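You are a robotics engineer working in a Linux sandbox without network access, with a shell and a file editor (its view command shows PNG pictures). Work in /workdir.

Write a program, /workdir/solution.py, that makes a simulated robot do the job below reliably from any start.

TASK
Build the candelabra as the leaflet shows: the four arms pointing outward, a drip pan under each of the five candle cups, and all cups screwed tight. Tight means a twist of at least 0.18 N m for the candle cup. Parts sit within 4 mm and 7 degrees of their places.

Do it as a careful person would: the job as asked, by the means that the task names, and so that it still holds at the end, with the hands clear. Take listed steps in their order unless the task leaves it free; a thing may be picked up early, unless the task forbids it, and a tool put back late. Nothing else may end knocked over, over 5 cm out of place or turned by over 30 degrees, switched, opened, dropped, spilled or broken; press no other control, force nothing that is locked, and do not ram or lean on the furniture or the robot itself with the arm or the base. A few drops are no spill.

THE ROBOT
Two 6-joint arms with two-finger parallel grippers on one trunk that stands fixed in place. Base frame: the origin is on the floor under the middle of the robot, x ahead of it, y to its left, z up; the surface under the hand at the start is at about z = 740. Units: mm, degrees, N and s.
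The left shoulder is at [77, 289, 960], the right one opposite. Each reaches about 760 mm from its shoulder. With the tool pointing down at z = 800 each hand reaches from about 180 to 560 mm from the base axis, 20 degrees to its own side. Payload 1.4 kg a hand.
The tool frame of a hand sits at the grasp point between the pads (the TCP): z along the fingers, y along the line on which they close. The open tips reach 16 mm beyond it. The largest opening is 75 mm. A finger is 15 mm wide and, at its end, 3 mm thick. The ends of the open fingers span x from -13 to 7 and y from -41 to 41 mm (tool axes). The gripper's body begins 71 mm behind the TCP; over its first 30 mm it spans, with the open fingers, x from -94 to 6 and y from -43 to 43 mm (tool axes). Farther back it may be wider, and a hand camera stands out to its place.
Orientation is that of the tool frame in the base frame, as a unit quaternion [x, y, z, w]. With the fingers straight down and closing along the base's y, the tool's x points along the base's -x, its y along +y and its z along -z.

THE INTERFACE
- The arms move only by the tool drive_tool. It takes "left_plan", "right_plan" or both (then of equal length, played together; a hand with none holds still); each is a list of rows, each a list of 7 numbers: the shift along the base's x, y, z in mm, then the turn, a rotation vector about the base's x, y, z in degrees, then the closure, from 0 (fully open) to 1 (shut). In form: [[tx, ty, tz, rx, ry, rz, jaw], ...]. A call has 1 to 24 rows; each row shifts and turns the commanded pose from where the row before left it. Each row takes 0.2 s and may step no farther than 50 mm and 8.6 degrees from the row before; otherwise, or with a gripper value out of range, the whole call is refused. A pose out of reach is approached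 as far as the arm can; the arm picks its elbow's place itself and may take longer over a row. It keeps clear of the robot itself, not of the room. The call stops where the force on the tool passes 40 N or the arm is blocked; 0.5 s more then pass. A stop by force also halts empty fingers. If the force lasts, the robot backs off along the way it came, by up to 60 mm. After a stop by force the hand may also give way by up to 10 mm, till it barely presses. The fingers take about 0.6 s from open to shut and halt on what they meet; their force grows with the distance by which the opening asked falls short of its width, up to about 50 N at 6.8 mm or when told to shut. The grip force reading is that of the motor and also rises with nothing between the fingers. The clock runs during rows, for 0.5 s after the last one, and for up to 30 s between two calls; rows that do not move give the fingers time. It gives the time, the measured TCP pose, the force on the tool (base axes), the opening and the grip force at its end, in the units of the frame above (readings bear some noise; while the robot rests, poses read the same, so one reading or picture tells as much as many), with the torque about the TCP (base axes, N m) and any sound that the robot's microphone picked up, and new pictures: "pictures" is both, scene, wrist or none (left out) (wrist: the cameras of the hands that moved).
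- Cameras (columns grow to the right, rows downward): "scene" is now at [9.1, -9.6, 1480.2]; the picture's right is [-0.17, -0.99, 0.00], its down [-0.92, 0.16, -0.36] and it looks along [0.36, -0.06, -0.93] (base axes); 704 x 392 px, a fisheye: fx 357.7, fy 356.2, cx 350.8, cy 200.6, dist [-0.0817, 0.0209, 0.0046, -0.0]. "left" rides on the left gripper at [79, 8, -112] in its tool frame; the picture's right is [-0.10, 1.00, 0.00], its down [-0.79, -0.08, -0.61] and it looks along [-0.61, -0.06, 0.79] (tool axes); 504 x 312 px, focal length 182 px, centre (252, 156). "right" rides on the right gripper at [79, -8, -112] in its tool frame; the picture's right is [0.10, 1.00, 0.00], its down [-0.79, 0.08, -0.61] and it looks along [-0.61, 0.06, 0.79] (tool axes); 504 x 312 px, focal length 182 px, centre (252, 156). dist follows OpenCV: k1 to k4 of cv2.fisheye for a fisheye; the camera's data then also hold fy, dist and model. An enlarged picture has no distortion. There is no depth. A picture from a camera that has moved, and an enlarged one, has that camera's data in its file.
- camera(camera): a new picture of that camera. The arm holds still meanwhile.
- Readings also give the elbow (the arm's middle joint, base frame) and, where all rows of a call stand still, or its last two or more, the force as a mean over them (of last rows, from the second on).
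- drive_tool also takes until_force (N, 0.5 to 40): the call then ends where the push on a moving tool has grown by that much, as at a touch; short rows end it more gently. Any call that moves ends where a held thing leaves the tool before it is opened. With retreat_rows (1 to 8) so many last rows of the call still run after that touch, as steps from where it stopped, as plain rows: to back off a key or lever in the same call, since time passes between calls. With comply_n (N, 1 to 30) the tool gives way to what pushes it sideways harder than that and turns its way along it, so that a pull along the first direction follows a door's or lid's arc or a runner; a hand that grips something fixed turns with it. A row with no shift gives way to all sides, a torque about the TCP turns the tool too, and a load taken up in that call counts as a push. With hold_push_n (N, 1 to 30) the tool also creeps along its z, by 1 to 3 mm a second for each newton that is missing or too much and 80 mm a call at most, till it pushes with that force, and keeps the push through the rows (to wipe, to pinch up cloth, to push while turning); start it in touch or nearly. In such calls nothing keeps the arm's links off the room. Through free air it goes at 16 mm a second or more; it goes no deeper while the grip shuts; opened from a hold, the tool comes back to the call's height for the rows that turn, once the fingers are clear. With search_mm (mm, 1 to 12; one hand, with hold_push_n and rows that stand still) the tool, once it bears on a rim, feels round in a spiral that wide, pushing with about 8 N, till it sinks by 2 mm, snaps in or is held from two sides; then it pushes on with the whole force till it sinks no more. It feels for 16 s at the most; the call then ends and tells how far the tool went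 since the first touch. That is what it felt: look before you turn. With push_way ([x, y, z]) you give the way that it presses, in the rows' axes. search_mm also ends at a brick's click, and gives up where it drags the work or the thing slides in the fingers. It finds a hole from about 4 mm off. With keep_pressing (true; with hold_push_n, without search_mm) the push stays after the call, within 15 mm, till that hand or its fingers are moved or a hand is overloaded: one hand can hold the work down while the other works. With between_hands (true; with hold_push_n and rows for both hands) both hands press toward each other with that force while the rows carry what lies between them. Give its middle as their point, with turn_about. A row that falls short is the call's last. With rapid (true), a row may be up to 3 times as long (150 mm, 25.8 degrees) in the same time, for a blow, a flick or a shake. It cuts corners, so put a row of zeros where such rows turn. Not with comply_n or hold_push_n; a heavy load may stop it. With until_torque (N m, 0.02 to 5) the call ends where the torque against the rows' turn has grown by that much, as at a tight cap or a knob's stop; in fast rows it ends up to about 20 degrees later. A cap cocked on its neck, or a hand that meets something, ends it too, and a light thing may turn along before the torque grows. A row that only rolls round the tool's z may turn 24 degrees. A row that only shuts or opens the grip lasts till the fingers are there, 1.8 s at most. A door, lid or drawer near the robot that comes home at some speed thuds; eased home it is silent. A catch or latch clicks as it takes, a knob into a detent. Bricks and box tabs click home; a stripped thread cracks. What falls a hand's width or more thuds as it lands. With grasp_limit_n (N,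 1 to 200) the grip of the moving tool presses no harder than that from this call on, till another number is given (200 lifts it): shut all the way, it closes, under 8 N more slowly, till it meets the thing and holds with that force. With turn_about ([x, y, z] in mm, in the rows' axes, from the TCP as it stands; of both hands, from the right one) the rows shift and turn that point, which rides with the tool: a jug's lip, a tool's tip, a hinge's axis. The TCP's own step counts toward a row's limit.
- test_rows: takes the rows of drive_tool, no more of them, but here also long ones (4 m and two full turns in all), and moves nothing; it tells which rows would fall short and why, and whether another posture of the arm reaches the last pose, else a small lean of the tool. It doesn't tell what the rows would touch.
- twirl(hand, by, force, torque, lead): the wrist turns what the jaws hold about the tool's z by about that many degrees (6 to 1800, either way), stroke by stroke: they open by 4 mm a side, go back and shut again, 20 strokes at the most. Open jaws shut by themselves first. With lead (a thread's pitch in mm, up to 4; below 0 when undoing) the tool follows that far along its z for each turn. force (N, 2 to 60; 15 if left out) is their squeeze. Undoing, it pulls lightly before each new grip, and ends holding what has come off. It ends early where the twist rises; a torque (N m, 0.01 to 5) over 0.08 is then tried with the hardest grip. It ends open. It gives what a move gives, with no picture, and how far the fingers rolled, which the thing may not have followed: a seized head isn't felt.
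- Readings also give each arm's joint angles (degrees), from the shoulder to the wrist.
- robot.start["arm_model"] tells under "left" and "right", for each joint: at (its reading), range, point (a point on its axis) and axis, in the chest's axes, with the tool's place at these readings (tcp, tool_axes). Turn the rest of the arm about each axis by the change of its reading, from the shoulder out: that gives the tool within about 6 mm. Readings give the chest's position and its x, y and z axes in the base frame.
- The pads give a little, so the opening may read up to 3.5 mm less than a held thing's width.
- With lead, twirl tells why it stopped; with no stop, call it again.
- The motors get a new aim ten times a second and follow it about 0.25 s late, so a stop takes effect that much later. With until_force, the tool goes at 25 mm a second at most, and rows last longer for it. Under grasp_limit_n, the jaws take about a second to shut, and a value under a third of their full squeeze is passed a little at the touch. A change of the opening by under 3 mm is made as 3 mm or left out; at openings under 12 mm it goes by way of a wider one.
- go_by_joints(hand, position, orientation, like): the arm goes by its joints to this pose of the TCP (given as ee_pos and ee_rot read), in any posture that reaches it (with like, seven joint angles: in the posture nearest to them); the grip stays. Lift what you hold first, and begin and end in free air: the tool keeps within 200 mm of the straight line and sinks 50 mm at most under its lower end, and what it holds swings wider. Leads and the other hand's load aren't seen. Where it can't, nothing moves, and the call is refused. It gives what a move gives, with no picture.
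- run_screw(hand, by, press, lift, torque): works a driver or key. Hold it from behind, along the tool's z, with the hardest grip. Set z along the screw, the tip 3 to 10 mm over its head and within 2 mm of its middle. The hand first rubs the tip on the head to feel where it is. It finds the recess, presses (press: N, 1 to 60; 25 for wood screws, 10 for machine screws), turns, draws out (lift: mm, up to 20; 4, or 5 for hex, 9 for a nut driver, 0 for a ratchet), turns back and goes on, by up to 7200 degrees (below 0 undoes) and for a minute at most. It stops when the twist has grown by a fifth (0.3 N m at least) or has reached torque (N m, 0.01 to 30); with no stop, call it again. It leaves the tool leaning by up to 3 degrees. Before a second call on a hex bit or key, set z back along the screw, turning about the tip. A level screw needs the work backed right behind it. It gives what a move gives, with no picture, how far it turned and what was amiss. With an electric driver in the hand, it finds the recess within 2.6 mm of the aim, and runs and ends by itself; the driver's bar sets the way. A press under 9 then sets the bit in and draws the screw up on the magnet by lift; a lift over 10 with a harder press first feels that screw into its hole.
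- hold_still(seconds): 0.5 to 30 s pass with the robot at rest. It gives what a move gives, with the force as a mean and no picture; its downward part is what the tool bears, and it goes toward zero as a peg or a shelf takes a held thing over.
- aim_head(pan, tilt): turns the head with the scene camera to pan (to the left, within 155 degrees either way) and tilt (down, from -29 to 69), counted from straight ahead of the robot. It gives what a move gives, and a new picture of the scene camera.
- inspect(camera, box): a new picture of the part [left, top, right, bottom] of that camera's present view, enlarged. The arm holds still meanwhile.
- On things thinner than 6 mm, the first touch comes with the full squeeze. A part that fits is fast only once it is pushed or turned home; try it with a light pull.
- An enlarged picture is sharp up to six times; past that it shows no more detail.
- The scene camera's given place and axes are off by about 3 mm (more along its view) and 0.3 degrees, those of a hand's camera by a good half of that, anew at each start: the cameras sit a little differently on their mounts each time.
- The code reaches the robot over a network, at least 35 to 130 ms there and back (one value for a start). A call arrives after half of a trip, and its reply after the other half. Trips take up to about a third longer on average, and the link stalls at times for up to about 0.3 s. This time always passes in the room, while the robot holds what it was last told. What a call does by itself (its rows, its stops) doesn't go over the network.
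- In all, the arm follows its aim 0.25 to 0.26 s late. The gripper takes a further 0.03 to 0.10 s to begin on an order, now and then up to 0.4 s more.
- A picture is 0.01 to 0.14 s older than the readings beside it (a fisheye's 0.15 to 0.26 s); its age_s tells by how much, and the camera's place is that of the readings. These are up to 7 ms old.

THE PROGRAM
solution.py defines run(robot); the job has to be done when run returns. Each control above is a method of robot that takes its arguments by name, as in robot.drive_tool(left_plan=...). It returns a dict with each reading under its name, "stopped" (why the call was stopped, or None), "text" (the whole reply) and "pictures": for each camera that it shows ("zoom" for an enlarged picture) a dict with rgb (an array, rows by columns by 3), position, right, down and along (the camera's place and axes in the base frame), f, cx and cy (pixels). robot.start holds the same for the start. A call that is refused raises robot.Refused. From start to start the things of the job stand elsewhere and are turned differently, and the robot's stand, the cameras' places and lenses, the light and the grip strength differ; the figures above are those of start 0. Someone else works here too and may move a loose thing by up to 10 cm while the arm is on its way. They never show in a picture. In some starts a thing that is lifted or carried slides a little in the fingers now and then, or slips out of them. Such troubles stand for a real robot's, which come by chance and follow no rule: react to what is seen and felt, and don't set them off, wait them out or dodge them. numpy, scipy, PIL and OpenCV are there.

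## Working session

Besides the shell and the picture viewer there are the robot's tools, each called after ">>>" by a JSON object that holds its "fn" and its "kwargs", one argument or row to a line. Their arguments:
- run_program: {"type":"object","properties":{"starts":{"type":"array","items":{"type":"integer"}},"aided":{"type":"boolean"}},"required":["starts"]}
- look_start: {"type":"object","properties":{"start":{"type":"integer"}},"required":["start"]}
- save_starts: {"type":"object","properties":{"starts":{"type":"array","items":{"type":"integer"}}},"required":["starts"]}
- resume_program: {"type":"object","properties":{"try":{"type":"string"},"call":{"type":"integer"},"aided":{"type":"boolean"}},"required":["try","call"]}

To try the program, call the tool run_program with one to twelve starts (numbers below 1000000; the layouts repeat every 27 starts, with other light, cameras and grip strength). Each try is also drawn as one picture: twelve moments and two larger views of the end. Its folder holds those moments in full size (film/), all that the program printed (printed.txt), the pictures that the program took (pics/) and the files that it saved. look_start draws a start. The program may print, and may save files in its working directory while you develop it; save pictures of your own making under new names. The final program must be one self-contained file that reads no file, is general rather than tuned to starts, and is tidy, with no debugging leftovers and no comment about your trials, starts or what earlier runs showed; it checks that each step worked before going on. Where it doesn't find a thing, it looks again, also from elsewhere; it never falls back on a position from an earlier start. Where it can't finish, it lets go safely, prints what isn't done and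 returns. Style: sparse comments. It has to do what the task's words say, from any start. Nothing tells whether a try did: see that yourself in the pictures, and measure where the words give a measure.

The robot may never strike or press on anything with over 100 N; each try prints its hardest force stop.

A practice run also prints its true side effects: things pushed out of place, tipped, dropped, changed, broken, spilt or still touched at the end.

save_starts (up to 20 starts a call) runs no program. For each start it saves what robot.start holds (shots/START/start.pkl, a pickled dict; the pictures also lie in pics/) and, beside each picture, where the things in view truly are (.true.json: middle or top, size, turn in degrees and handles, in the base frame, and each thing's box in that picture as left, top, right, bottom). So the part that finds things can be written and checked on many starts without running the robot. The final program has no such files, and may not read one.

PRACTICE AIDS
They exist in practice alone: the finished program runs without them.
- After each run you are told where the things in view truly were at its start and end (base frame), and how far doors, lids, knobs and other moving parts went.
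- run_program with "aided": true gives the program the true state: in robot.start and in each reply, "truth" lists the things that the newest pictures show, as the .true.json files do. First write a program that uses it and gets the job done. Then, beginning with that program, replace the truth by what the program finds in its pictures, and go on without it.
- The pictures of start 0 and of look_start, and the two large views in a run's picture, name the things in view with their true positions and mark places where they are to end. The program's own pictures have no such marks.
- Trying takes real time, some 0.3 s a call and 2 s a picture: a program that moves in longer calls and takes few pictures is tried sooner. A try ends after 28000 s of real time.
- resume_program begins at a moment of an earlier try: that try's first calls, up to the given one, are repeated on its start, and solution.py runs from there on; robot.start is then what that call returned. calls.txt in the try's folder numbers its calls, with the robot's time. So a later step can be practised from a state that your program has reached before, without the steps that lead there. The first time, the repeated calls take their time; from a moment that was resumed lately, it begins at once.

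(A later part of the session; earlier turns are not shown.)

>>> {"fn": "run_program", "kwargs": {
  "starts": [255,51,282,78,309,105,47,48,49,50,52,53],
  "aided": true
}}

```text
start 255: the program ran to its end; ended at 1563 s after 1155 calls; force stops 0; side effects: none; picture: runs/040_start255/film.png
truly, at the start (base frame, mm): candelabra foot middle [480.0, 201.0, 830.0], turned -58.0 degrees; chased stem middle [292.0, 115.0, 762.0], turned -112.0 degrees; blue bead middle [526.0, 83.0, 749.0], turned 3.0 degrees; arm hub middle [307.0, 548.0, 753.0], turned -36.0 degrees; flanged neck middle [522.0, 415.0, 758.0], turned -148.0 degrees; scrolled arm middle [404.0, 600.0, 766.0], turned -62.0 degrees; drip pan middle [486.0, -70.0, 746.0], turned -58.0 degrees; scrolled arm middle [357.0, 207.0, 766.0], turned -96.0 degrees; drip pan middle [351.0, 307.0, 746.0], turned 32.0 degrees; scrolled arm middle [332.0, 436.0, 773.0], turned -178.0 degrees; drip pan middle [558.0, -233.0, 746.0], turned 57.0 degrees; scrolled arm middle [497.0, 535.0, 766.0], turned -13.0 degrees; drip pan middle [395.0, 8.0, 746.0], turned 87.0 degrees; drip pan middle [269.0, -74.0, 746.0], turned 57.0 degrees; candle cup middle [462.0, 2.0, 756.0], turned -97.0 degrees; candle cup middle [335.0, -48.0, 756.0], turned 178.0 degrees
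truly, at the end (base frame, mm): candelabra foot middle [368.0, 24.0, 830.0], turned -54.0 degrees; chased stem middle [368.0, 23.0, 796.0], turned -134.0 degrees; blue bead middle [369.0, 24.0, 828.0], turned 17.0 degrees; arm hub middle [369.0, 24.0, 850.0], turned -130.0 degrees; flanged neck middle [368.0, 24.0, 889.0], turned 160.0 degrees; scrolled arm middle [405.0, -8.0, 865.0], turned -42.0 degrees; drip pan middle [427.0, -27.0, 886.0], turned 9.0 degrees; scrolled arm middle [337.0, -13.0, 865.0], turned -131.0 degrees; drip pan middle [419.0, 83.0, 885.0], turned -8.0 degrees; scrolled arm middle [332.0, 55.0, 865.0], turned 140.0 degrees; drip pan middle [310.0, 73.0, 886.0], turned 97.0 degrees; scrolled arm middle [400.0, 60.0, 865.0], turned 50.0 degrees; drip pan middle [318.0, -34.0, 885.0], turned 98.0 degrees; drip pan middle [369.0, 24.0, 913.0], turned 78.0 degrees; candle cup middle [426.0, -27.0, 901.0], turned 30.0 degrees; candle cup middle [318.0, -35.0, 900.0], turned -175.0 degrees
calls 1155 clock 1563 2 troubles

start 51: the program ran to its end; ended at 1427 s after 1114 calls; force stops 0; side effects: none; picture: runs/040_start51/film.png
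truly, at the start (base frame, mm): candelabra foot middle [468.0, 17.0, 830.0], turned -93.0 degrees; chased stem middle [585.0, 207.0, 762.0], turned 91.0 degrees; blue bead middle [661.0, 282.0, 749.0], turned -59.0 degrees; arm hub middle [403.0, 451.0, 753.0], turned -89.0 degrees; flanged neck middle [648.0, 201.0, 758.0], turned -114.0 degrees; scrolled arm middle [354.0, 101.0, 766.0], turned 88.0 degrees; drip pan middle [437.0, -109.0, 746.0], turned -60.0 degrees; scrolled arm middle [385.0, 265.0, 773.0], turned -173.0 degrees; drip pan middle [516.0, -194.0, 746.0], turned 27.0 degrees; scrolled arm middle [596.0, 67.0, 766.0], turned 77.0 degrees; drip pan middle [414.0, -260.0, 746.0], turned -13.0 degrees; scrolled arm middle [328.0, 192.0, 766.0], turned 93.0 degrees; drip pan middle [575.0, -58.0, 746.0], turned -14.0 degrees; drip pan middle [348.0, -71.0, 746.0], turned 94.0 degrees; candle cup middle [373.0, -406.0, 756.0], turned -135.0 degrees; candle cup middle [525.0, -281.0, 756.0], turned -66.0 degrees
truly, at the end (base frame, mm): candelabra foot middle [369.0, 12.0, 830.0], turned -97.0 degrees; chased stem middle [369.0, 12.0, 796.0], turned 60.0 degrees; blue bead middle [369.0, 12.0, 828.0], turned -101.0 degrees; arm hub middle [369.0, 12.0, 850.0], turned -134.0 degrees; flanged neck middle [369.0, 12.0, 889.0], turned -160.0 degrees; scrolled arm middle [335.0, -22.0, 865.0], turned -134.0 degrees; drip pan middle [316.0, 68.0, 885.0], turned -97.0 degrees; scrolled arm middle [336.0, 46.0, 865.0], turned 133.0 degrees; drip pan middle [316.0, -44.0, 885.0], turned 62.0 degrees; scrolled arm middle [403.0, 45.0, 865.0], turned 44.0 degrees; drip pan middle [369.0, 12.0, 913.0], turned 21.0 degrees; scrolled arm middle [402.0, -22.0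, 865.0], turned -47.0 degrees; drip pan middle [425.0, 65.0, 885.0], turned -1.0 degrees; drip pan middle [423.0, -43.0, 885.0], turned 85.0 degrees; candle cup middle [369.0, 12.0, 928.0], turned 158.0 degrees; candle cup middle [315.0, -43.0, 900.0], turned -41.0 degrees
calls 1114 clock 1427 1 troubles

start 282: the program ran to its end; ended at 1466 s after 1128 calls; force stops 0; side effects: none; picture: runs/040_start282/film.png
truly, at the start (base frame, mm): candelabra foot middle [480.0, 201.0, 830.0], turned -58.0 degrees; chased stem middle [292.0, 115.0, 762.0], turned -112.0 degrees; blue bead middle [526.0, 83.0, 749.0], turned 3.0 degrees; arm hub middle [307.0, 548.0, 753.0], turned -36.0 degrees; scrolled arm middle [404.0, 600.0, 766.0], turned -62.0 degrees; drip pan middle [486.0, -70.0, 746.0], turned -58.0 degrees; scrolled arm middle [357.0, 207.0, 766.0], turned -96.0 degrees; drip pan middle [351.0, 307.0, 746.0], turned 32.0 degrees; scrolled arm middle [332.0, 436.0, 773.0], turned -178.0 degrees; drip pan middle [558.0, -233.0, 746.0], turned 57.0 degrees; scrolled arm middle [497.0, 535.0, 766.0], turned -13.0 degrees; drip pan middle [395.0, 8.0, 746.0], turned 87.0 degrees; drip pan middle [269.0, -74.0, 746.0], turned 57.0 degrees; candle cup middle [462.0, 2.0, 756.0], turned -97.0 degrees; candle cup middle [335.0, -48.0, 756.0], turned 178.0 degrees; candle cup middle [369.0, -177.0, 756.0], turned -96.0 degrees
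truly, at the end (base frame, mm): candelabra foot middle [368.0, 15.0, 830.0], turned -56.0 degrees; chased stem middle [369.0, 15.0, 796.0], turned -140.0 degrees; blue bead middle [368.0, 16.0, 828.0], turned -23.0 degrees; arm hub middle [369.0, 15.0, 850.0], turned -137.0 degrees; flanged neck middle [368.0, 15.0, 889.0], turned 137.0 degrees; scrolled arm middle [401.0, -20.0, 865.0], turned -49.0 degrees; drip pan middle [311.0, -36.0, 885.0], turned -47.0 degrees; scrolled arm middle [333.0, -17.0, 865.0], turned -138.0 degrees; drip pan middle [316.0, 72.0, 885.0], turned -5.0 degrees; scrolled arm middle [336.0, 50.0, 865.0], turned 133.0 degrees; drip pan middle [368.0, 14.0, 913.0], turned 91.0 degrees; scrolled arm middle [405.0, 47.0, 865.0], turned 40.0 degrees; drip pan middle [420.0, -43.0, 886.0], turned 89.0 degrees; drip pan middle [427.0, 65.0, 885.0], turned 80.0 degrees; candle cup middle [420.0, -42.0, 901.0], turned -122.0 degrees; candle cup middle [368.0, 15.0, 928.0], turned 104.0 degrees
calls 1128 clock 1466 0 troubles

start 78: the program ran to its end; ended at 1435 s after 1120 calls; force stops 0; side effects: none; picture: runs/040_start78/film.png
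truly, at the start (base frame, mm): candelabra foot middle [468.0, 17.0, 830.0], turned -93.0 degrees; chased stem middle [585.0, 207.0, 762.0], turned 91.0 degrees; blue bead middle [661.0, 282.0, 749.0], turned -59.0 degrees; arm hub middle [403.0, 451.0, 753.0], turned -89.0 degrees; flanged neck middle [648.0, 201.0, 758.0], turned -114.0 degrees; scrolled arm middle [354.0, 101.0, 766.0], turned 88.0 degrees; drip pan middle [437.0, -109.0, 746.0], turned -60.0 degrees; scrolled arm middle [385.0, 265.0, 773.0], turned -173.0 degrees; drip pan middle [516.0, -194.0, 746.0], turned 27.0 degrees; scrolled arm middle [596.0, 67.0, 766.0], turned 77.0 degrees; drip pan middle [414.0, -260.0, 746.0], turned -13.0 degrees; scrolled arm middle [328.0, 192.0, 766.0], turned 93.0 degrees; drip pan middle [575.0, -58.0, 746.0], turned -14.0 degrees; drip pan middle [348.0, -71.0, 746.0], turned 94.0 degrees; candle cup middle [373.0, -406.0, 756.0], turned -135.0 degrees; candle cup middle [525.0, -281.0, 756.0], turned -66.0 degrees
truly, at the end (base frame, mm): candelabra foot middle [363.0, -36.0, 830.0], turned -95.0 degrees; chased stem middle [364.0, -36.0, 796.0], turned 58.0 degrees; blue bead middle [364.0, -36.0, 828.0], turned -112.0 degrees; arm hub middle [363.0, -36.0, 850.0], turned -133.0 degrees; flanged neck middle [363.0, -36.0, 889.0], turned -158.0 degrees; scrolled arm middle [331.0, -71.0, 865.0], turned -133.0 degrees; drip pan middle [310.0, -92.0, 885.0], turned -42.0 degrees; scrolled arm middle [329.0, -3.0, 865.0], turned 135.0 degrees; drip pan middle [309.0, 17.0, 885.0], turned 52.0 degrees; scrolled arm middle [398.0, -3.0, 865.0], turned 44.0 degrees; drip pan middle [418.0, 17.0, 885.0], turned 20.0 degrees; scrolled arm middle [398.0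, -69.0, 865.0], turned -44.0 degrees; drip pan middle [419.0, -89.0, 885.0], turned -8.0 degrees; drip pan middle [363.0, -35.0, 913.0], turned 89.0 degrees; candle cup middle [363.0, -36.0, 928.0], turned 162.0 degrees; candle cup middle [309.0, 18.0, 900.0], turned -33.0 degrees
calls 1120 clock 1435 1 troubles

start 309: the program ran to its end; ended at 1579 s after 1151 calls; force stops 0; side effects: none; picture: runs/040_start309/film.png
truly, at the start (base frame, mm): candelabra foot middle [480.0, 201.0, 830.0], turned -58.0 degrees; chased stem middle [292.0, 115.0, 762.0], turned -112.0 degrees; blue bead middle [526.0, 83.0, 749.0], turned 3.0 degrees; arm hub middle [307.0, 548.0, 753.0], turned -36.0 degrees; flanged neck middle [522.0, 415.0, 758.0], turned -148.0 degrees; scrolled arm middle [404.0, 600.0, 766.0], turned -62.0 degrees; drip pan middle [486.0, -70.0, 746.0], turned -58.0 degrees; scrolled arm middle [357.0, 207.0, 766.0], turned -96.0 degrees; drip pan middle [351.0, 307.0, 746.0], turned 32.0 degrees; scrolled arm middle [332.0, 436.0, 773.0], turned -178.0 degrees; drip pan middle [558.0, -233.0, 746.0], turned 57.0 degrees; scrolled arm middle [497.0, 535.0, 766.0], turned -13.0 degrees; drip pan middle [395.0, 8.0, 746.0], turned 87.0 degrees; drip pan middle [269.0, -74.0, 746.0], turned 57.0 degrees; candle cup middle [462.0, 2.0, 756.0], turned -97.0 degrees; candle cup middle [335.0, -48.0, 756.0], turned 178.0 degrees
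truly, at the end (base frame, mm): candelabra foot middle [370.0, 34.0, 830.0], turned -57.0 degrees; chased stem middle [370.0, 33.0, 796.0], turned -134.0 degrees; blue bead middle [370.0, 33.0, 828.0], turned -1.0 degrees; arm hub middle [370.0, 34.0, 850.0], turned -147.0 degrees; flanged neck middle [370.0, 33.0, 889.0], turned 124.0 degrees; scrolled arm middle [330.0, 8.0, 865.0], turned -148.0 degrees; drip pan middle [306.0, -7.0, 885.0], turned 53.0 degrees; scrolled arm middle [395.0, -7.0, 865.0], turned -59.0 degrees; drip pan middle [438.0, 72.0, 885.0], turned -20.0 degrees; scrolled arm middle [346.0, 75.0, 865.0], turned 120.0 degrees; drip pan middle [410.0, -32.0, 886.0], turned 73.0 degrees; scrolled arm middle [412.0, 58.0, 865.0], turned 29.0 degrees; drip pan middle [331.0, 99.0, 886.0], turned 97.0 degrees; drip pan middle [370.0, 34.0, 913.0], turned 71.0 degrees; candle cup middle [410.0, -32.0, 900.0], turned -121.0 degrees; candle cup middle [305.0, -7.0, 900.0], turned 164.0 degrees
calls 1151 clock 1579 1 troubles

start 105: the program ran to its end; ended at 1407 s after 1124 calls; force stops 0; side effects: none; picture: runs/040_start105/film.png
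truly, at the start (base frame, mm): candelabra foot middle [468.0, 17.0, 830.0], turned -93.0 degrees; chased stem middle [585.0, 207.0, 762.0], turned 91.0 degrees; blue bead middle [661.0, 282.0, 749.0], turned -59.0 degrees; arm hub middle [403.0, 451.0, 753.0], turned -89.0 degrees; flanged neck middle [648.0, 201.0, 758.0], turned -114.0 degrees; scrolled arm middle [354.0, 101.0, 766.0], turned 88.0 degrees; drip pan middle [437.0, -109.0, 746.0], turned -60.0 degrees; scrolled arm middle [385.0, 265.0, 773.0], turned -173.0 degrees; drip pan middle [516.0, -194.0, 746.0], turned 27.0 degrees; scrolled arm middle [596.0, 67.0, 766.0], turned 77.0 degrees; drip pan middle [414.0, -260.0, 746.0], turned -13.0 degrees; scrolled arm middle [328.0, 192.0, 766.0], turned 93.0 degrees; drip pan middle [575.0, -58.0, 746.0], turned -14.0 degrees; drip pan middle [348.0, -71.0, 746.0], turned 94.0 degrees; candle cup middle [373.0, -406.0, 756.0], turned -135.0 degrees; candle cup middle [525.0, -281.0, 756.0], turned -66.0 degrees
truly, at the end (base frame, mm): candelabra foot middle [365.0, -36.0, 830.0], turned -98.0 degrees; chased stem middle [365.0, -36.0, 796.0], turned 48.0 degrees; blue bead middle [365.0, -36.0, 828.0], turned -94.0 degrees; arm hub middle [365.0, -36.0, 850.0], turned -142.0 degrees; flanged neck middle [364.0, -35.0, 889.0], turned -168.0 degrees; scrolled arm middle [327.0, -65.0, 865.0], turned -142.0 degrees; drip pan middle [364.0, -35.0, 913.0], turned -52.0 degrees; scrolled arm middle [337.0, 3.0, 865.0], turned 125.0 degrees; drip pan middle [305.0, -83.0, 885.0], turned 55.0 degrees; scrolled arm middle [405.0, -9.0, 865.0], turned 33.0 degrees; drip pan middle [409.0, -98.0, 885.0], turned 12.0 degrees; scrolled arm middle [393.0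, -75.0, 865.0], turned -55.0 degrees; drip pan middle [321.0, 26.0, 886.0], turned -18.0 degrees; drip pan middle [429.0, 7.0, 885.0], turned 89.0 degrees; candle cup middle [304.0, -83.0, 900.0], turned -88.0 degrees; candle cup middle [320.0, 26.0, 901.0], turned -36.0 degrees
calls 1124 clock 1407 1 troubles

start 47: the program ran to its end; ended at 1310 s after 1018 calls; force stops 0; side effects: none; picture: runs/040_start47/film.png
truly, at the start (base frame, mm): candelabra foot middle [465.0, -20.0, 830.0], turned 137.0 degrees; chased stem middle [622.0, 221.0, 762.0], turned -54.0 degrees; blue bead middle [558.0, 200.0, 749.0], turned 95.0 degrees; arm hub middle [299.0, 304.0, 753.0], turned -116.0 degrees; flanged neck middle [464.0, 271.0, 758.0], turned -29.0 degrees; scrolled arm middle [383.0, -190.0, 766.0], turned -47.0 degrees; drip pan middle [335.0, -417.0, 746.0], turned 162.0 degrees; scrolled arm middle [405.0, 361.0, 766.0], turned 35.0 degrees; drip pan middle [466.0, -457.0, 746.0], turned -61.0 degrees; scrolled arm middle [377.0, 271.0, 766.0], turned 61.0 degrees; drip pan middle [301.0, -206.0, 746.0], turned 166.0 degrees; scrolled arm middle [355.0, 134.0, 773.0], turned -58.0 degrees; drip pan middle [560.0, -379.0, 746.0], turned -25.0 degrees; drip pan middle [473.0, -157.0, 746.0], turned -114.0 degrees; candle cup middle [370.0, -281.0, 756.0], turned 140.0 degrees; candle cup middle [581.0, -155.0, 756.0], turned 154.0 degrees
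truly, at the end (base frame, mm): candelabra foot middle [380.0, -7.0, 830.0], turned 134.0 degrees; chased stem middle [381.0, -7.0, 796.0], turned -95.0 degrees; blue bead middle [380.0, -8.0, 828.0], turned 64.0 degrees; arm hub middle [380.0, -7.0, 850.0], turned 139.0 degrees; flanged neck middle [381.0, -7.0, 889.0], turned -72.0 degrees; scrolled arm middle [413.0, 28.0, 865.0], turned 46.0 degrees; drip pan middle [328.0, -64.0, 886.0], turned -139.0 degrees; scrolled arm middle [417.0, -39.0, 865.0], turned -41.0 degrees; drip pan middle [324.0, 44.0, 886.0], turned 8.0 degrees; scrolled arm middle [349.0, -43.0, 865.0], turned -132.0 degrees; drip pan middle [433.0, 48.0, 885.0], turned -170.0 degrees; scrolled arm middle [345.0, 25.0, 865.0], turned 137.0 degrees; drip pan middle [381.0, -8.0, 913.0], turned 23.0 degrees; drip pan middle [439.0, -58.0, 886.0], turned -84.0 degrees; candle cup middle [434.0, 48.0, 900.0], turned 118.0 degrees; candle cup middle [380.0, -7.0, 928.0], turned 63.0 degrees
calls 1018 clock 1310 0 troubles

start 48: the program ran to its end; ended at 1363 s after 1091 calls; force stops 0; side effects: none; picture: runs/040_start48/film.png
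truly, at the start (base frame, mm): candelabra foot middle [391.0, 112.0, 830.0], turned 163.0 degrees; chased stem middle [681.0, 415.0, 762.0], turned -81.0 degrees; blue bead middle [524.0, 376.0, 749.0], turned 98.0 degrees; arm hub middle [448.0, 376.0, 753.0], turned -122.0 degrees; flanged neck middle [589.0, 357.0, 758.0], turned 38.0 degrees; scrolled arm middle [566.0, 64.0, 766.0], turned 94.0 degrees; drip pan middle [592.0, 190.0, 746.0], turned 43.0 degrees; scrolled arm middle [520.0, 202.0, 766.0], turned -106.0 degrees; drip pan middle [449.0, -292.0, 746.0], turned -87.0 degrees; scrolled arm middle [495.0, 85.0, 766.0], turned 88.0 degrees; drip pan middle [506.0, -130.0, 746.0], turned 71.0 degrees; scrolled arm middle [548.0, -69.0, 766.0], turned 176.0 degrees; drip pan middle [418.0, -151.0, 746.0], turned -118.0 degrees; drip pan middle [427.0, -37.0, 746.0], turned 62.0 degrees; candle cup middle [420.0, -233.0, 756.0], turned -98.0 degrees; candle cup middle [646.0, -131.0, 756.0], turned 117.0 degrees
truly, at the end (base frame, mm): candelabra foot middle [380.0, 14.0, 830.0], turned 158.0 degrees; chased stem middle [380.0, 15.0, 796.0], turned -132.0 degrees; blue bead middle [380.0, 15.0, 828.0], turned 48.0 degrees; arm hub middle [380.0, 14.0, 850.0], turned -140.0 degrees; flanged neck middle [380.0, 14.0, 889.0], turned -13.0 degrees; scrolled arm middle [417.0, 45.0, 865.0], turned 39.0 degrees; drip pan middle [440.0, 64.0, 885.0], turned 2.0 degrees; scrolled arm middle [410.0, -24.0, 865.0], turned -53.0 degrees; drip pan middle [380.0, 14.0, 913.0], turned -39.0 degrees; scrolled arm middle [351.0, 52.0, 865.0], turned 126.0 degrees; drip pan middle [427.0, -46.0, 886.0], turned 90.0 degrees; scrolled arm middle [343.0, -16.0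, 865.0], turned -142.0 degrees; drip pan middle [320.0, -33.0, 885.0], turned -90.0 degrees; drip pan middle [335.0, 76.0, 885.0], turned 77.0 degrees; candle cup middle [427.0, -47.0, 901.0], turned -93.0 degrees; candle cup middle [440.0, 63.0, 900.0], turned 119.0 degrees
calls 1091 clock 1363 0 troubles

start 49: the program ran to its end; ended at 1432 s after 1089 calls; force stops 0; side effects: none; picture: runs/040_start49/film.png
truly, at the start (base frame, mm): candelabra foot middle [501.0, 60.0, 830.0], turned -90.0 degrees; chased stem middle [395.0, 145.0, 762.0], turned -110.0 degrees; blue bead middle [584.0, 180.0, 749.0], turned 107.0 degrees; arm hub middle [422.0, 448.0, 753.0], turned 157.0 degrees; flanged neck middle [657.0, 368.0, 758.0], turned 154.0 degrees; scrolled arm middle [346.0, 359.0, 766.0], turned 16.0 degrees; drip pan middle [393.0, 27.0, 746.0], turned -40.0 degrees; scrolled arm middle [317.0, 157.0, 766.0], turned 31.0 degrees; drip pan middle [318.0, -222.0, 746.0], turned 171.0 degrees; scrolled arm middle [546.0, 249.0, 766.0], turned 154.0 degrees; drip pan middle [591.0, -224.0, 746.0], turned -93.0 degrees; scrolled arm middle [537.0, 357.0, 766.0], turned -87.0 degrees; drip pan middle [352.0, -111.0, 746.0], turned 53.0 degrees; drip pan middle [556.0, -38.0, 746.0], turned 87.0 degrees; candle cup middle [297.0, -18.0, 756.0], turned 60.0 degrees; candle cup middle [486.0, -88.0, 756.0], turned -68.0 degrees
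truly, at the end (base frame, mm): candelabra foot middle [381.0, -2.0, 830.0], turned -93.0 degrees; chased stem middle [381.0, -2.0, 796.0], turned -121.0 degrees; blue bead middle [381.0, -2.0, 828.0], turned 75.0 degrees; arm hub middle [381.0, -2.0, 850.0], turned 137.0 degrees; flanged neck middle [382.0, -2.0, 889.0], turned 109.0 degrees; scrolled arm middle [348.0, -36.0, 865.0], turned -135.0 degrees; drip pan middle [326.0, 50.0, 886.0], turned -42.0 degrees; scrolled arm middle [415.0, 32.0, 865.0], turned 45.0 degrees; drip pan middle [382.0, -2.0, 913.0], turned -163.0 degrees; scrolled arm middle [347.0, 31.0, 865.0], turned 136.0 degrees; drip pan middle [435.0, -56.0, 886.0], turned -59.0 degrees; scrolled arm middle [415.0, -36.0, 865.0], turned -46.0 degrees; drip pan middle [327.0, -56.0, 886.0], turned 69.0 degrees; drip pan middle [436.0, 52.0, 886.0], turned 93.0 degrees; candle cup middle [381.0, -2.0, 928.0], turned -45.0 degrees; candle cup middle [326.0, 51.0, 900.0], turned -144.0 degrees
calls 1089 clock 1432 2 troubles

start 50: the program ran to its end; ended at 1432 s after 1068 calls; force stops 0; side effects: none; picture: runs/040_start50/film.png
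truly, at the start (base frame, mm): candelabra foot middle [342.0, 155.0, 830.0], turned 61.0 degrees; chased stem middle [473.0, 58.0, 762.0], turned -96.0 degrees; blue bead middle [327.0, 534.0, 749.0], turned 25.0 degrees; arm hub middle [615.0, 443.0, 753.0], turned -30.0 degrees; flanged neck middle [320.0, 459.0, 758.0], turned -24.0 degrees; scrolled arm middle [470.0, 248.0, 766.0], turned -111.0 degrees; drip pan middle [274.0, -58.0, 746.0], turned 98.0 degrees; scrolled arm middle [255.0, 287.0, 766.0], turned -81.0 degrees; drip pan middle [592.0, -162.0, 746.0], turned 177.0 degrees; scrolled arm middle [480.0, 407.0, 766.0], turned 101.0 degrees; drip pan middle [429.0, -165.0, 746.0], turned -158.0 degrees; scrolled arm middle [545.0, 201.0, 766.0], turned 122.0 degrees; drip pan middle [409.0, -274.0, 746.0], turned 136.0 degrees; drip pan middle [469.0, -14.0, 746.0], turned -50.0 degrees; candle cup middle [301.0, 35.0, 756.0], turned 115.0 degrees; candle cup middle [455.0, 132.0, 756.0], turned -4.0 degrees
truly, at the end (base frame, mm): candelabra foot middle [358.0, 1.0, 830.0], turned 62.0 degrees; chased stem middle [358.0, 1.0, 796.0], turned -114.0 degrees; blue bead middle [358.0, 1.0, 828.0], turned -63.0 degrees; arm hub middle [359.0, 0.0, 850.0], turned -138.0 degrees; flanged neck middle [359.0, 1.0, 889.0], turned -103.0 degrees; scrolled arm middle [328.0, 37.0, 865.0], turned 130.0 degrees; drip pan middle [410.0, -57.0, 885.0], turned 66.0 degrees; scrolled arm middle [323.0, -31.0, 865.0], turned -139.0 degrees; drip pan middle [419.0, 49.0, 885.0], turned -165.0 degrees; scrolled arm middle [391.0, -35.0, 865.0], turned -48.0 degrees; drip pan middle [359.0, 1.0, 913.0], turned -135.0 degrees; scrolled arm middle [396.0, 31.0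, 865.0], turned 39.0 degrees; drip pan middle [300.0, -50.0, 885.0], turned 177.0 degrees; drip pan middle [310.0, 59.0, 886.0], turned -69.0 degrees; candle cup middle [358.0, 1.0, 928.0], turned -24.0 degrees; candle cup middle [309.0, 59.0, 901.0], turned -60.0 degrees
calls 1068 clock 1432 2 troubles

start 52: the program ran to its end; ended at 1425 s after 1115 calls; force stops 0; side effects: none; picture: runs/040_start52/film.png
truly, at the start (base frame, mm): candelabra foot middle [610.0, -46.0, 830.0], turned -100.0 degrees; chased stem middle [638.0, 253.0, 762.0], turned 158.0 degrees; blue bead middle [703.0, 272.0, 749.0], turned 18.0 degrees; arm hub middle [467.0, 226.0, 753.0], turned 63.0 degrees; flanged neck middle [533.0, 361.0, 758.0], turned 69.0 degrees; scrolled arm middle [462.0, -166.0, 766.0], turned 99.0 degrees; drip pan middle [443.0, 11.0, 746.0], turned -15.0 degrees; scrolled arm middle [544.0, 229.0, 766.0], turned 87.0 degrees; drip pan middle [477.0, -258.0, 746.0], turned 44.0 degrees; scrolled arm middle [526.0, -166.0, 766.0], turned 138.0 degrees; drip pan middle [569.0, -485.0, 746.0], turned 125.0 degrees; scrolled arm middle [651.0, 121.0, 766.0], turned 53.0 degrees; drip pan middle [554.0, -234.0, 746.0], turned -177.0 degrees; drip pan middle [445.0, -79.0, 746.0], turned 104.0 degrees; candle cup middle [676.0, -296.0, 756.0], turned 53.0 degrees; candle cup middle [602.0, -298.0, 756.0], turned -62.0 degrees
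truly, at the end (base frame, mm): candelabra foot middle [430.0, -20.0, 830.0], turned -104.0 degrees; chased stem middle [430.0, -21.0, 796.0], turned 112.0 degrees; blue bead middle [430.0, -20.0, 828.0], turned -14.0 degrees; arm hub middle [430.0, -20.0, 850.0], turned 37.0 degrees; flanged neck middle [430.0, -21.0, 889.0], turned 14.0 degrees; scrolled arm middle [459.0, -59.0, 865.0], turned -54.0 degrees; drip pan middle [495.0, 23.0, 885.0], turned -32.0 degrees; scrolled arm middle [403.0, 19.0, 865.0], turned 125.0 degrees; drip pan middle [430.0, -21.0, 913.0], turned 70.0 degrees; scrolled arm middle [391.0, -48.0, 865.0], turned -145.0 degrees; drip pan middle [476.0, -81.0, 886.0], turned 171.0 degrees; scrolled arm middle [470.0, 7.0, 865.0], turned 33.0 degrees; drip pan middle [368.0, -64.0, 885.0], turned -151.0 degrees; drip pan middle [387.0, 42.0, 886.0], turned 100.0 degrees; candle cup middle [494.0, 23.0, 900.0], turned 69.0 degrees; candle cup middle [476.0, -82.0, 901.0], turned -62.0 degrees
calls 1115 clock 1425 1 troubles

start 53: the program ran to its end; ended at 1588 s after 1208 calls; force stops 0; side effects: none; picture: runs/040_start53/film.png
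truly, at the start (base frame, mm): candelabra foot middle [491.0, 1.0, 830.0], turned 99.0 degrees; chased stem middle [545.0, 116.0, 762.0], turned 76.0 degrees; blue bead middle [473.0, 338.0, 749.0], turned -174.0 degrees; arm hub middle [462.0, 112.0, 753.0], turned 65.0 degrees; flanged neck middle [510.0, 231.0, 758.0], turned -96.0 degrees; scrolled arm middle [291.0, 212.0, 772.0], turned 90.0 degrees; drip pan middle [426.0, -138.0, 746.0], turned 8.0 degrees; scrolled arm middle [329.0, 365.0, 766.0], turned 130.0 degrees; drip pan middle [339.0, -206.0, 746.0], turned 81.0 degrees; scrolled arm middle [273.0, 122.0, 766.0], turned 174.0 degrees; drip pan middle [255.0, -2.0, 746.0], turned 177.0 degrees; scrolled arm middle [574.0, 361.0, 766.0], turned -5.0 degrees; drip pan middle [371.0, 116.0, 746.0], turned 172.0 degrees; drip pan middle [536.0, -432.0, 746.0], turned -153.0 degrees; candle cup middle [326.0, -418.0, 756.0], turned -150.0 degrees; candle cup middle [259.0, -216.0, 756.0], turned 157.0 degrees
truly, at the end (base frame, mm): candelabra foot middle [364.0, -2.0, 830.0], turned 97.0 degrees; chased stem middle [365.0, -2.0, 796.0], turned 78.0 degrees; blue bead middle [364.0, -2.0, 828.0], turned 136.0 degrees; arm hub middle [364.0, -2.0, 850.0], turned 40.0 degrees; flanged neck middle [364.0, -1.0, 889.0], turned -133.0 degrees; scrolled arm middle [394.0, -40.0, 865.0], turned -53.0 degrees; drip pan middle [318.0, 58.0, 886.0], turned 26.0 degrees; scrolled arm middle [335.0, 36.0, 865.0], turned 127.0 degrees; drip pan middle [365.0, -2.0, 913.0], turned 101.0 degrees; scrolled arm middle [327.0, -32.0, 865.0], turned -141.0 degrees; drip pan middle [410.0, -63.0, 886.0], turned 163.0 degrees; scrolled arm middle [403.0, 27.0,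 865.0], turned 36.0 degrees; drip pan middle [426.0, 43.0, 885.0], turned 141.0 degrees; drip pan middle [304.0, -51.0, 885.0], turned -84.0 degrees; candle cup middle [317.0, 59.0, 901.0], turned -120.0 degrees; candle cup middle [411.0, -63.0, 901.0], turned 126.0 degrees
calls 1208 clock 1588 5 troubles
```

```bash
cd /workdir/dev; cp clean_a.py ../solution.py; for r in /workdir/runs/040_*; do echo "== $r"; grep -h "TROUBLE\|UNRACK\|PRY\|pried\|STOP\|HEARD\|SHOVE\|HANGS" $r/dbg.txt | cut -c1-190; echo "twist: $(grep -h 'twist' $r/dbg.txt | awk '{print $NF}' | tr '\n' ' ')"; done
```

```text
== /workdir/runs/040_start105
   STOP 152 drive_tool stopped in row 6 (left hand): the held thing left the tool; the commanded pose is now the measured one
152 t168 TROUBLE the bead slipped ['advance', 'pick', 'pick', 'check_hold']
263 t298   UNRACK False [0. 0.]
263 t298   PRY
266 t309   pried True
268 t311   UNRACK True [3.16 3.58]
twist: 0.29 0.28 0.17 0.39 0.21 0.30 0.23 0.31 
== /workdir/runs/040_start255
395 t487   UNRACK False [0. 0.]
395 t487   PRY
398 t498   pried True
400 t501   UNRACK True [5.79 3.27]
433 t535 TROUBLE the neck was not in its place ['advance', 'pick', 'pick', 'take', 'take', 'sight_loose']
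   STOP 953 drive_tool stopped in row 9 (right hand): the held thing left the tool; the commanded pose is now the measured one
   HEARD 953 thud
953 t1241 TROUBLE a move was stopped ['advance', 'mount', 'insert', 'insert', 'travel', 'travel', 'run_along']
twist: 0.29 0.27 0.34 0.24 0.35 0.27 
== /workdir/runs/040_start282
424 t513   UNRACK False [0. 0.]
424 t513   PRY
427 t523   pried True
429 t526   UNRACK True [5.14 4.43]
twist: 0.28 0.30 0.33 0.35 0.28 
== /workdir/runs/040_start309
114 t137 TROUBLE the pan was not in its place ['bring_foot', 'clear_away', 'pick', 'pick', 'take', 'take', 'sight_loose']
   STOP 272 drive_tool stopped in row 4 (left hand): the force on the tool changed by as much as was asked; the commanded pose now lies on the row's line, as far along as th
422 t531   UNRACK False [0. 0.]
422 t531   PRY
425 t542   pried True
427 t545   UNRACK True [5.8  2.71]
twist: 0.24 0.34 0.29 0.35 0.32 0.28 
== /workdir/runs/040_start47
283 t336   UNRACK True [0.74 0.2 ]
twist: 0.25 0.28 0.28 0.26 0.27 0.22 0.52 0.03 0.23 0.40 
== /workdir/runs/040_start48
294 t343   UNRACK True [1.29 0.23]
twist: 0.29 0.23 0.40 0.29 0.24 0.45 0.27 
== /workdir/runs/040_start49
31 t27 TROUBLE the cup was not in its place ['bring_foot', 'clear_away', 'pick', 'pick', 'take', 'take', 'sight_loose']
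   STOP 797 drive_tool stopped in row 7 (right hand): the held thing left the tool; the commanded pose is now the measured one
797 t965 TROUBLE the cup slipped ['advance', 'pick', 'pick', 'check_hold']
twist: 0.33 0.30 0.29 0.28 0.28 
== /workdir/runs/040_start50
   STOP 221 drive_tool stopped in row 6 (left hand): the held thing left the tool; the commanded pose is now the measured one
221 t272 TROUBLE the arm slipped ['advance', 'pick', 'pick', 'check_hold']
   STOP 629 drive_tool stopped in row 7 (right hand): the held thing left the tool; the commanded pose is now the measured one
629 t781 TROUBLE the pan slipped ['advance', 'pick', 'pick', 'check_hold']
twist: 0.33 0.35 0.33 0.27 0.42 
== /workdir/runs/040_start51
260 t312   UNRACK False [0. 0.]
260 t312   PRY
262 t320   pried True
272 t331   UNRACK False [0. 0.]
274 t334 TROUBLE the arm stuck in the rack ['advance', 'pick', 'pick']
344 t422   UNRACK False [0. 0.]
344 t422   PRY
347 t433   pried True
349 t435   UNRACK True [6.97 1.02]
twist: 0.25 0.27 0.27 0.26 0.38 0.21 0.31 0.15 0.43 
== /workdir/runs/040_start52
47 t49 SHOVE pan [430.  91. 764.] -1.00
67 t87 SHOVE pan [430.  91. 764.] -1.00
67 t87 TROUBLE the pan could not be taken ['bring_foot', 'make_room']
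twist: 0.18 0.34 0.26 0.28 0.27 0.23 0.33 0.20 0.33 
== /workdir/runs/040_start53
   STOP 86 drive_tool stopped in row 11 (left hand): the held thing left the tool; the commanded pose is now the measured one
86 t106 TROUBLE the pan slipped ['bring_foot', 'clear_away', 'put_down', 'put_down']
   STOP 200 drive_tool stopped in row 9 (left hand): the held thing left the tool; the commanded pose is now the measured one
   HEARD 200 thud
200 t242 TROUBLE a move was stopped ['advance', 'mount', 'insert', 'insert', 'travel', 'travel', 'run_along']
350 t432   UNRACK True [1.35 1.87]
   STOP 471 drive_tool stopped in row 5 (left hand): the held thing left the tool; the commanded pose is now the measured one
471 t600 TROUBLE a move was stopped ['advance', 'mount', 'insert', 'insert', 'travel', 'travel', 'run_along']
765 t927 TROUBLE the pan was not in its place ['advance', 'pick', 'pick', 'take', 'take', 'sight_loose']
   STOP 785 drive_tool stopped in row 7 (left hand): the held thing left the tool; the commanded pose is now the measured one
785 t954 TROUBLE the pan slipped ['advance', 'pick', 'pick', 'check_hold']
twist: 0.30 0.24 0.39 0.27 0.25 0.38 0.32 
== /workdir/runs/040_start78
131 t175 TROUBLE the stem was not in its place ['advance', 'pick', 'pick', 'take', 'take', 'sight_loose']
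328 t427   UNRACK False [0. 0.]
328 t427   PRY
331 t438   pried True
333 t440   UNRACK True [0.02 3.52]
twist: 0.03 0.33 0.30 0.24 0.32 0.31 0.32 
```

```bash
cd /workdir/dev; grep -v "^     p " /workdir/runs/040_start52/dbg.txt | cut -c1-700 | sed -n 1,135p | grep -v "scene \(cup\|arm\|stem\|bead\|hub\|neck\)"
```

```text
     m 1 left fingers+ q0.78 n90 [ 0.11 -0.62 -1.53] [-0.23 -0.43 -0.39] 
     m 2 right fingers+ q0.68 n80 [-3.09 -0.17  0.88] [ 0.22 -0.37  0.51] 
     post right [-105. -352.  410.]
     post left [-105.  352.  410.]
     m 13 scene pan q0.28 n12 [-3.59 -8.96 -3.71] [12.25  1.38  0.17] BAD
     m 13 scene rack q0.87 n169 [ 0.69  0.19 -0.14] [0.03 0.15 0.03] 
     m 13 scene foot q0.79 n96 [ 2.38 -0.72 -0.06] [-0.01  0.04 -0.68] 
     m 13 scene pan q0.71 n50 [ 2.09 -1.77  0.  ] [ 0.   -0.01 -0.24] 
     m 13 scene pan q0.70 n47 [ 2.44 -1.68  0.  ] [ 0.   -0.01 -0.38] 
     m 13 scene pan q0.69 n45 [ 2.65 -3.05  0.  ] [0.01 0.   0.26] 
     m 13 scene pan q0.69 n49 [ 1.65 -0.9   0.01] [-0.   -0.01 -0.14] 
13 t7 stock [('pan', 430, 91, 764, -1.0), ('hub', 465, 225, 753, 1.0), ('rack', 498, 109, 749, 1.0), ('cup', 644, -155, 756, 1.0), ('cup', 659, -393, 756, 1.0), ('cup', 496, -354, 756, 1.0), ('bead', 700, 269, 749, 1.0), ('cup', 595, -298, 756, 1.0), ('cup', 669, -297, 756, 1.0), ('arm', 457, -167, 766, 1.0), ('arm', 521, -167, 766, 1.0), ('arm', 647, 119, 766, 1.0), ('foot', 606, -48, 830, 1.0), ('arm', 541, 228, 766, 1.0), ('neck', 532, 360, 758, 1.0), ('stem', 635, 251, 762, 1.0), ('pan', 472, -258, 746, 1.0), ('pan', 548, -235, 746, 1.0), ('pan', 561, -485, 746, 1.0), ('pan', 440, -79, 746, 1.0)]
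     post left [-45. 256. 245.]
     m 15 left foot q0.81 n61 [ 1.46 -0.91 -9.14] [ 1.01 -0.47 -1.45] 
     m 16 left pan q0.74 n69 [-0.35  0.72  0.62] [ 0.06  0.34 -0.27] 
     m 17 left pan q0.21 n15 [ 2.64 -5.8  -2.15] [-5.09 -1.01  1.3 ] BAD
     m 18 left arm q0.73 n50 [-0.16  0.21 -0.37] [-0.04  0.36 -0.07] 
     m 19 left foot q0.85 n86 [ 0.69 -0.85 -0.54] [-0.15 -0.12 -0.97] 
     m 20 left arm q0.75 n60 [ 0.21 -0.24 -0.44] [-0.1   0.01 -0.03] 
     m 21 left arm q0.77 n105 [ 0.03  0.05 -0.53] [-0.27 -0.14  0.37] 
     post right [ -45. -256.  245.]
     m 23 right foot q0.76 n59 [ 3.17 -5.86 -5.05] [ 2.9   3.15 -2.4 ] 
     m 24 right pan q0.76 n98 [0.22 1.16 2.36] [-0.18  0.65 -2.17] 
     m 25 right pan q0.26 n10 [ 6.3  -2.44 -3.67] [3.34 5.2  1.6 ] BAD
     m 26 right arm q0.75 n84 [-0.26 -1.2   1.05] [ 0.1  -0.02  0.28] 
     m 27 right foot q0.82 n84 [-0.18 -0.33  0.42] [-0.02 -0.25 -0.35] 
     m 28 right arm q0.76 n113 [-0.66 -1.09  0.8 ] [ 0.26 -0.03  0.43] 
     m 29 right arm q0.77 n50 [ 0.56 -0.15 -0.67] [-0.33  0.07 -0.25] 
29 t22 site [420. -15. 740.] [array([-0.7, -0.4,  0.1,  0.1, -1.1,  0.7]), array([ 0.8, -1.3,  0.9, -1. ,  0.7, -3.6])]
29 t22 TAKE pan [442. -79. 746.] 1.00 right lean 15 head 19 cost 5.3 open 64
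     travel right [430. -83. 823.]
     m 31 right pan q0.77 n98 [2.99 2.17 9.01] [ 0.9  -0.89 -1.07] 
     m 31 right arm q0.79 n52 [-1.51 -0.06  0.86] [ 0.16 -0.   -0.52] 
     m 33 right pan q0.79 n147 [-0.08 -0.12 -0.36] [ 0.11  0.14 -1.35] 
35 t34   width 46.5 48 [-0.7  0.4  1.6]
     m 37 right pan q0.81 n140 [0.33 0.01 0.19] [-0.26  0.04 -0.8 ] 
37 t36 PUT pan
     travel right [ 426. -439.  814.]
     m 39 right pan q0.80 n139 [ 0.04 -0.05 -0.05] [ 0.01  0.   -0.93] 
     m 47 right pan q0.77 n126 [-0.35 -0.97  0.73] [-0.64  0.18 -0.53] 
47 t49 SHOVE pan [430.  91. 764.] -1.00
47 t49 TAKE hub [467. 225. 753.] 1.00 left lean 20 head -7 cost 3.3 open 62
     travel left [450. 228. 824.]
     post right [ -45. -256.  245.]
     m 50 left hub q0.91 n91 [1.22 1.58 0.55] [ 0.13  0.11 -0.28] 
     m 50 left rack q0.94 n101 [-0.27 -0.24 -0.44] [ 0.09  0.22 -0.15] 
     m 50 left arm q0.70 n40 [-0.44  0.04  0.04] [-0.26  0.13  0.56] 
     m 52 left hub q0.88 n128 [ 0.7   0.25 -0.22] [ 0.06 -0.14 -0.05] 
54 t74   width 45.0 46.3 [ 0.2 -0.1  2.2]
     m 56 left hub q0.87 n108 [ 0.42 -0.24 -0.17] [ 0.02 -0.17  0.12] 
56 t76 PUT hub
     travel left [447. 280. 818.]
     m 59 left hub q0.86 n107 [ 0.36 -0.08 -0.27] [-0.03 -0.03  0.1 ] 
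     m 67 left hub q0.91 n122 [-0.1   0.2   0.27] [ 0.14 -0.07  0.07] 
67 t87 SHOVE pan [430.  91. 764.] -1.00
67 t87 TROUBLE the pan could not be taken ['bring_foot', 'make_room']
     post right [-180. -337.  410.]
     post left [-180.  367.  410.]
     m 78 scene pan q0.29 n11 [ 3.85 -9.61  0.63] [10.49  5.04 -0.27] BAD
     m 78 scene rack q0.88 n169 [ 0.58  0.06 -0.95] [-0.03 -0.36 -0.06] 
     m 78 scene foot q0.81 n98 [ 0.94 -0.   -1.13] [ 0.03  0.01 -0.17] 
     m 78 scene pan q0.71 n50 [-0.15  0.14  0.22] [-0.04 -0.06 -0.26] 
     m 78 scene pan q0.71 n47 [-0.17  0.25  0.27] [-0.02 -0.12 -0.03] 
     m 78 scene pan q0.71 n46 [ 0.11 -0.08 -0.2 ] [ 0.02 -0.06  0.43] 
     m 78 scene pan q0.70 n52 [-3.15  2.62 -0.41] [-0.1  -0.15  0.08] 
     m 78 scene pan q0.69 n49 [-0.    0.01  0.01] [-0.   -0.01  0.07] 
78 t110 stock [('pan', 442, 9, 746, 1.0), ('hub', 450, 279, 753, 1.0), ('rack', 501, 108, 749, 1.0), ('cup', 648, -155, 756, 1.0), ('cup', 663, -394, 756, 1.0), ('cup', 500, -355, 756, 1.0), ('bead', 702, 269, 749, 1.0), ('cup', 599, -299, 756, 1.0), ('cup', 673, -298, 756, 1.0), ('arm', 460, -168, 766, 1.0), ('arm', 524, -167, 766, 1.0), ('arm', 650, 119, 766, 1.0), ('foot', 609, -48, 830, 1.0), ('arm', 544, 227, 766, 1.0), ('neck', 534, 359, 758, 1.0), ('stem', 637, 251, 762, 1.0), ('pan', 475, -259, 746, 1.0), ('pan', 552, -236, 746, 1.0), ('pan', 566, -486, 746, 1.0), ('pan', 427, -439, 746, 1.0)]
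78 t110 TAKE pan [442.   9. 746.] 1.00 left lean 15 head -40 cost 5.3 open 64
     travel left [433.  18. 823.]
     post right [ -45. -256.  245.]
     m 81 left pan q0.84 n106 [1.69 0.82 2.78] [-0.13  0.28  0.03] 
     m 81 left rack q0.93 n54 [-0.3   0.29 -0.05] [-0.12  0.27 -0.01] 
     m 83 left pan q0.80 n149 [ 0.03 -0.03  0.09] [ 0.    0.3  -0.25] 
86 t127   width 46.3 48 [ 1.7 -2.3  0.3]
     m 88 left pan q0.82 n141 [0.12 0.07 0.42] [ 0.49 -0.08  0.23] 
88 t129 PUT pan
     travel left [426. 379. 815.]
     m 91 left pan q0.83 n144 [-0.18  0.01  0.16] [-0.03  0.08 -0.22] 
     m 100 left pan q0.81 n132 [ 0.54 -0.07  0.83] [ 0.37  0.3  -0.33] 
100 t143 TAKE foot [609. -48. 830.] 1.00 right lean 40 head 28 cost 1.7 open 22
     travel right [583. -62. 916.]
     post left [-45. 256. 245.]
     m 103 right foot q0.85 n67 [-0.11  0.13 -1.05] [ 0.4   0.12 -0.56] 
     m 105 right foot q0.86 n76 [ 0.3  -0.11 -0.83] [ 0.21  0.04 -0.02] 
107 t155   width 5.2 5.6 [-0.6 -0.6 -0.8]
     m 113 right foot q0.86 n73 [ 0.98 -1.76  1.83] [ 0.6   0.1  -0.14] 
113 t166 TAKE stem [637. 251. 762.] 1.00 left lean 44 head -0 cost 5.8 open 46
     travel left [605. 251. 825.]
     post right [ -45. -256.  245.]
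     m 117 left stem q0.87 n59 [ 0.84  2.3  -1.75] [0.16 0.12 3.18] 
     m 119 left stem q0.77 n57 [ 0.82  0.04 -1.11] [ 0.02  0.09 -3.49] 
122 t182   width 28.3 30.4 [-1.2  0.  -0.3]
     m 124 left stem q0.72 n64 [ 0.99 -0.02  0.52] [0.15 1.48 0.63] 
124 t184 INSERT stem [429. -20. 774.]
     travel left [424. -15. 971.]
     m 128 left stem q0.72 n65 [ 0.32 -0.32 -0.06] [ 0.09  0.02 -0.13] 
     m 129 right foot q0.82 n95 [-1.11 -2.4  -2.49] [-0.13  0.5  -0.82] 
     m 130 left foot q0.94 n52 [ 0.51 -2.95  2.23] [-0.51  0.08 -0.03] 
     m 131 left foot q0.93 n39 [-0.32  0.33  1.  ] [-0.09 -0.03  0.28] 
     m 133 left stem q0.72 n66 [ 0.13 -0.11 -0.04] [0.1  0.02 1.6 ] 
     m 134 left stem q0.82 n43 [ 0.17 -0.13  0.07] [-0.09 -0.12  0.26] 
     m 134 left foot q0.95 n22 [-0.21  0.46 -0.21] [-0.07 -0.03  0.17] 
     m 135 right stem q0.74 n4 [-0.6   1.31 -1.1 ] [-0.08 -0.52  0.03] 
     m 135 right foot q0.90 n21 [ 0.12  0.11 -0.29] [0.14 0.19 0.08] 
135 t193   measure [  1.18 153.03   0.19] [ -0.54   0.87 153.03] sd [0.3  0.4  0.53] F [-2.4  2.3 -2.2] w 28.3
     m 143 left stem q0.79 n46 [ 0.43 -0.37 -0.06] [-0.17 -0.03  1.46] 
     m 143 left foot q0.94 n19 [-0.37 -0.04  0.02] [-0.1   0.09  0.28] 
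     m 144 right stem q0.68 n15 [-0.17 -0.05  0.22] [-0.13 -0.45  0.37] 
     m 144 right foot q0.87 n19 [-0.02 -0.17  0.07] [ 0.03  0.02 -0.  ] 
```

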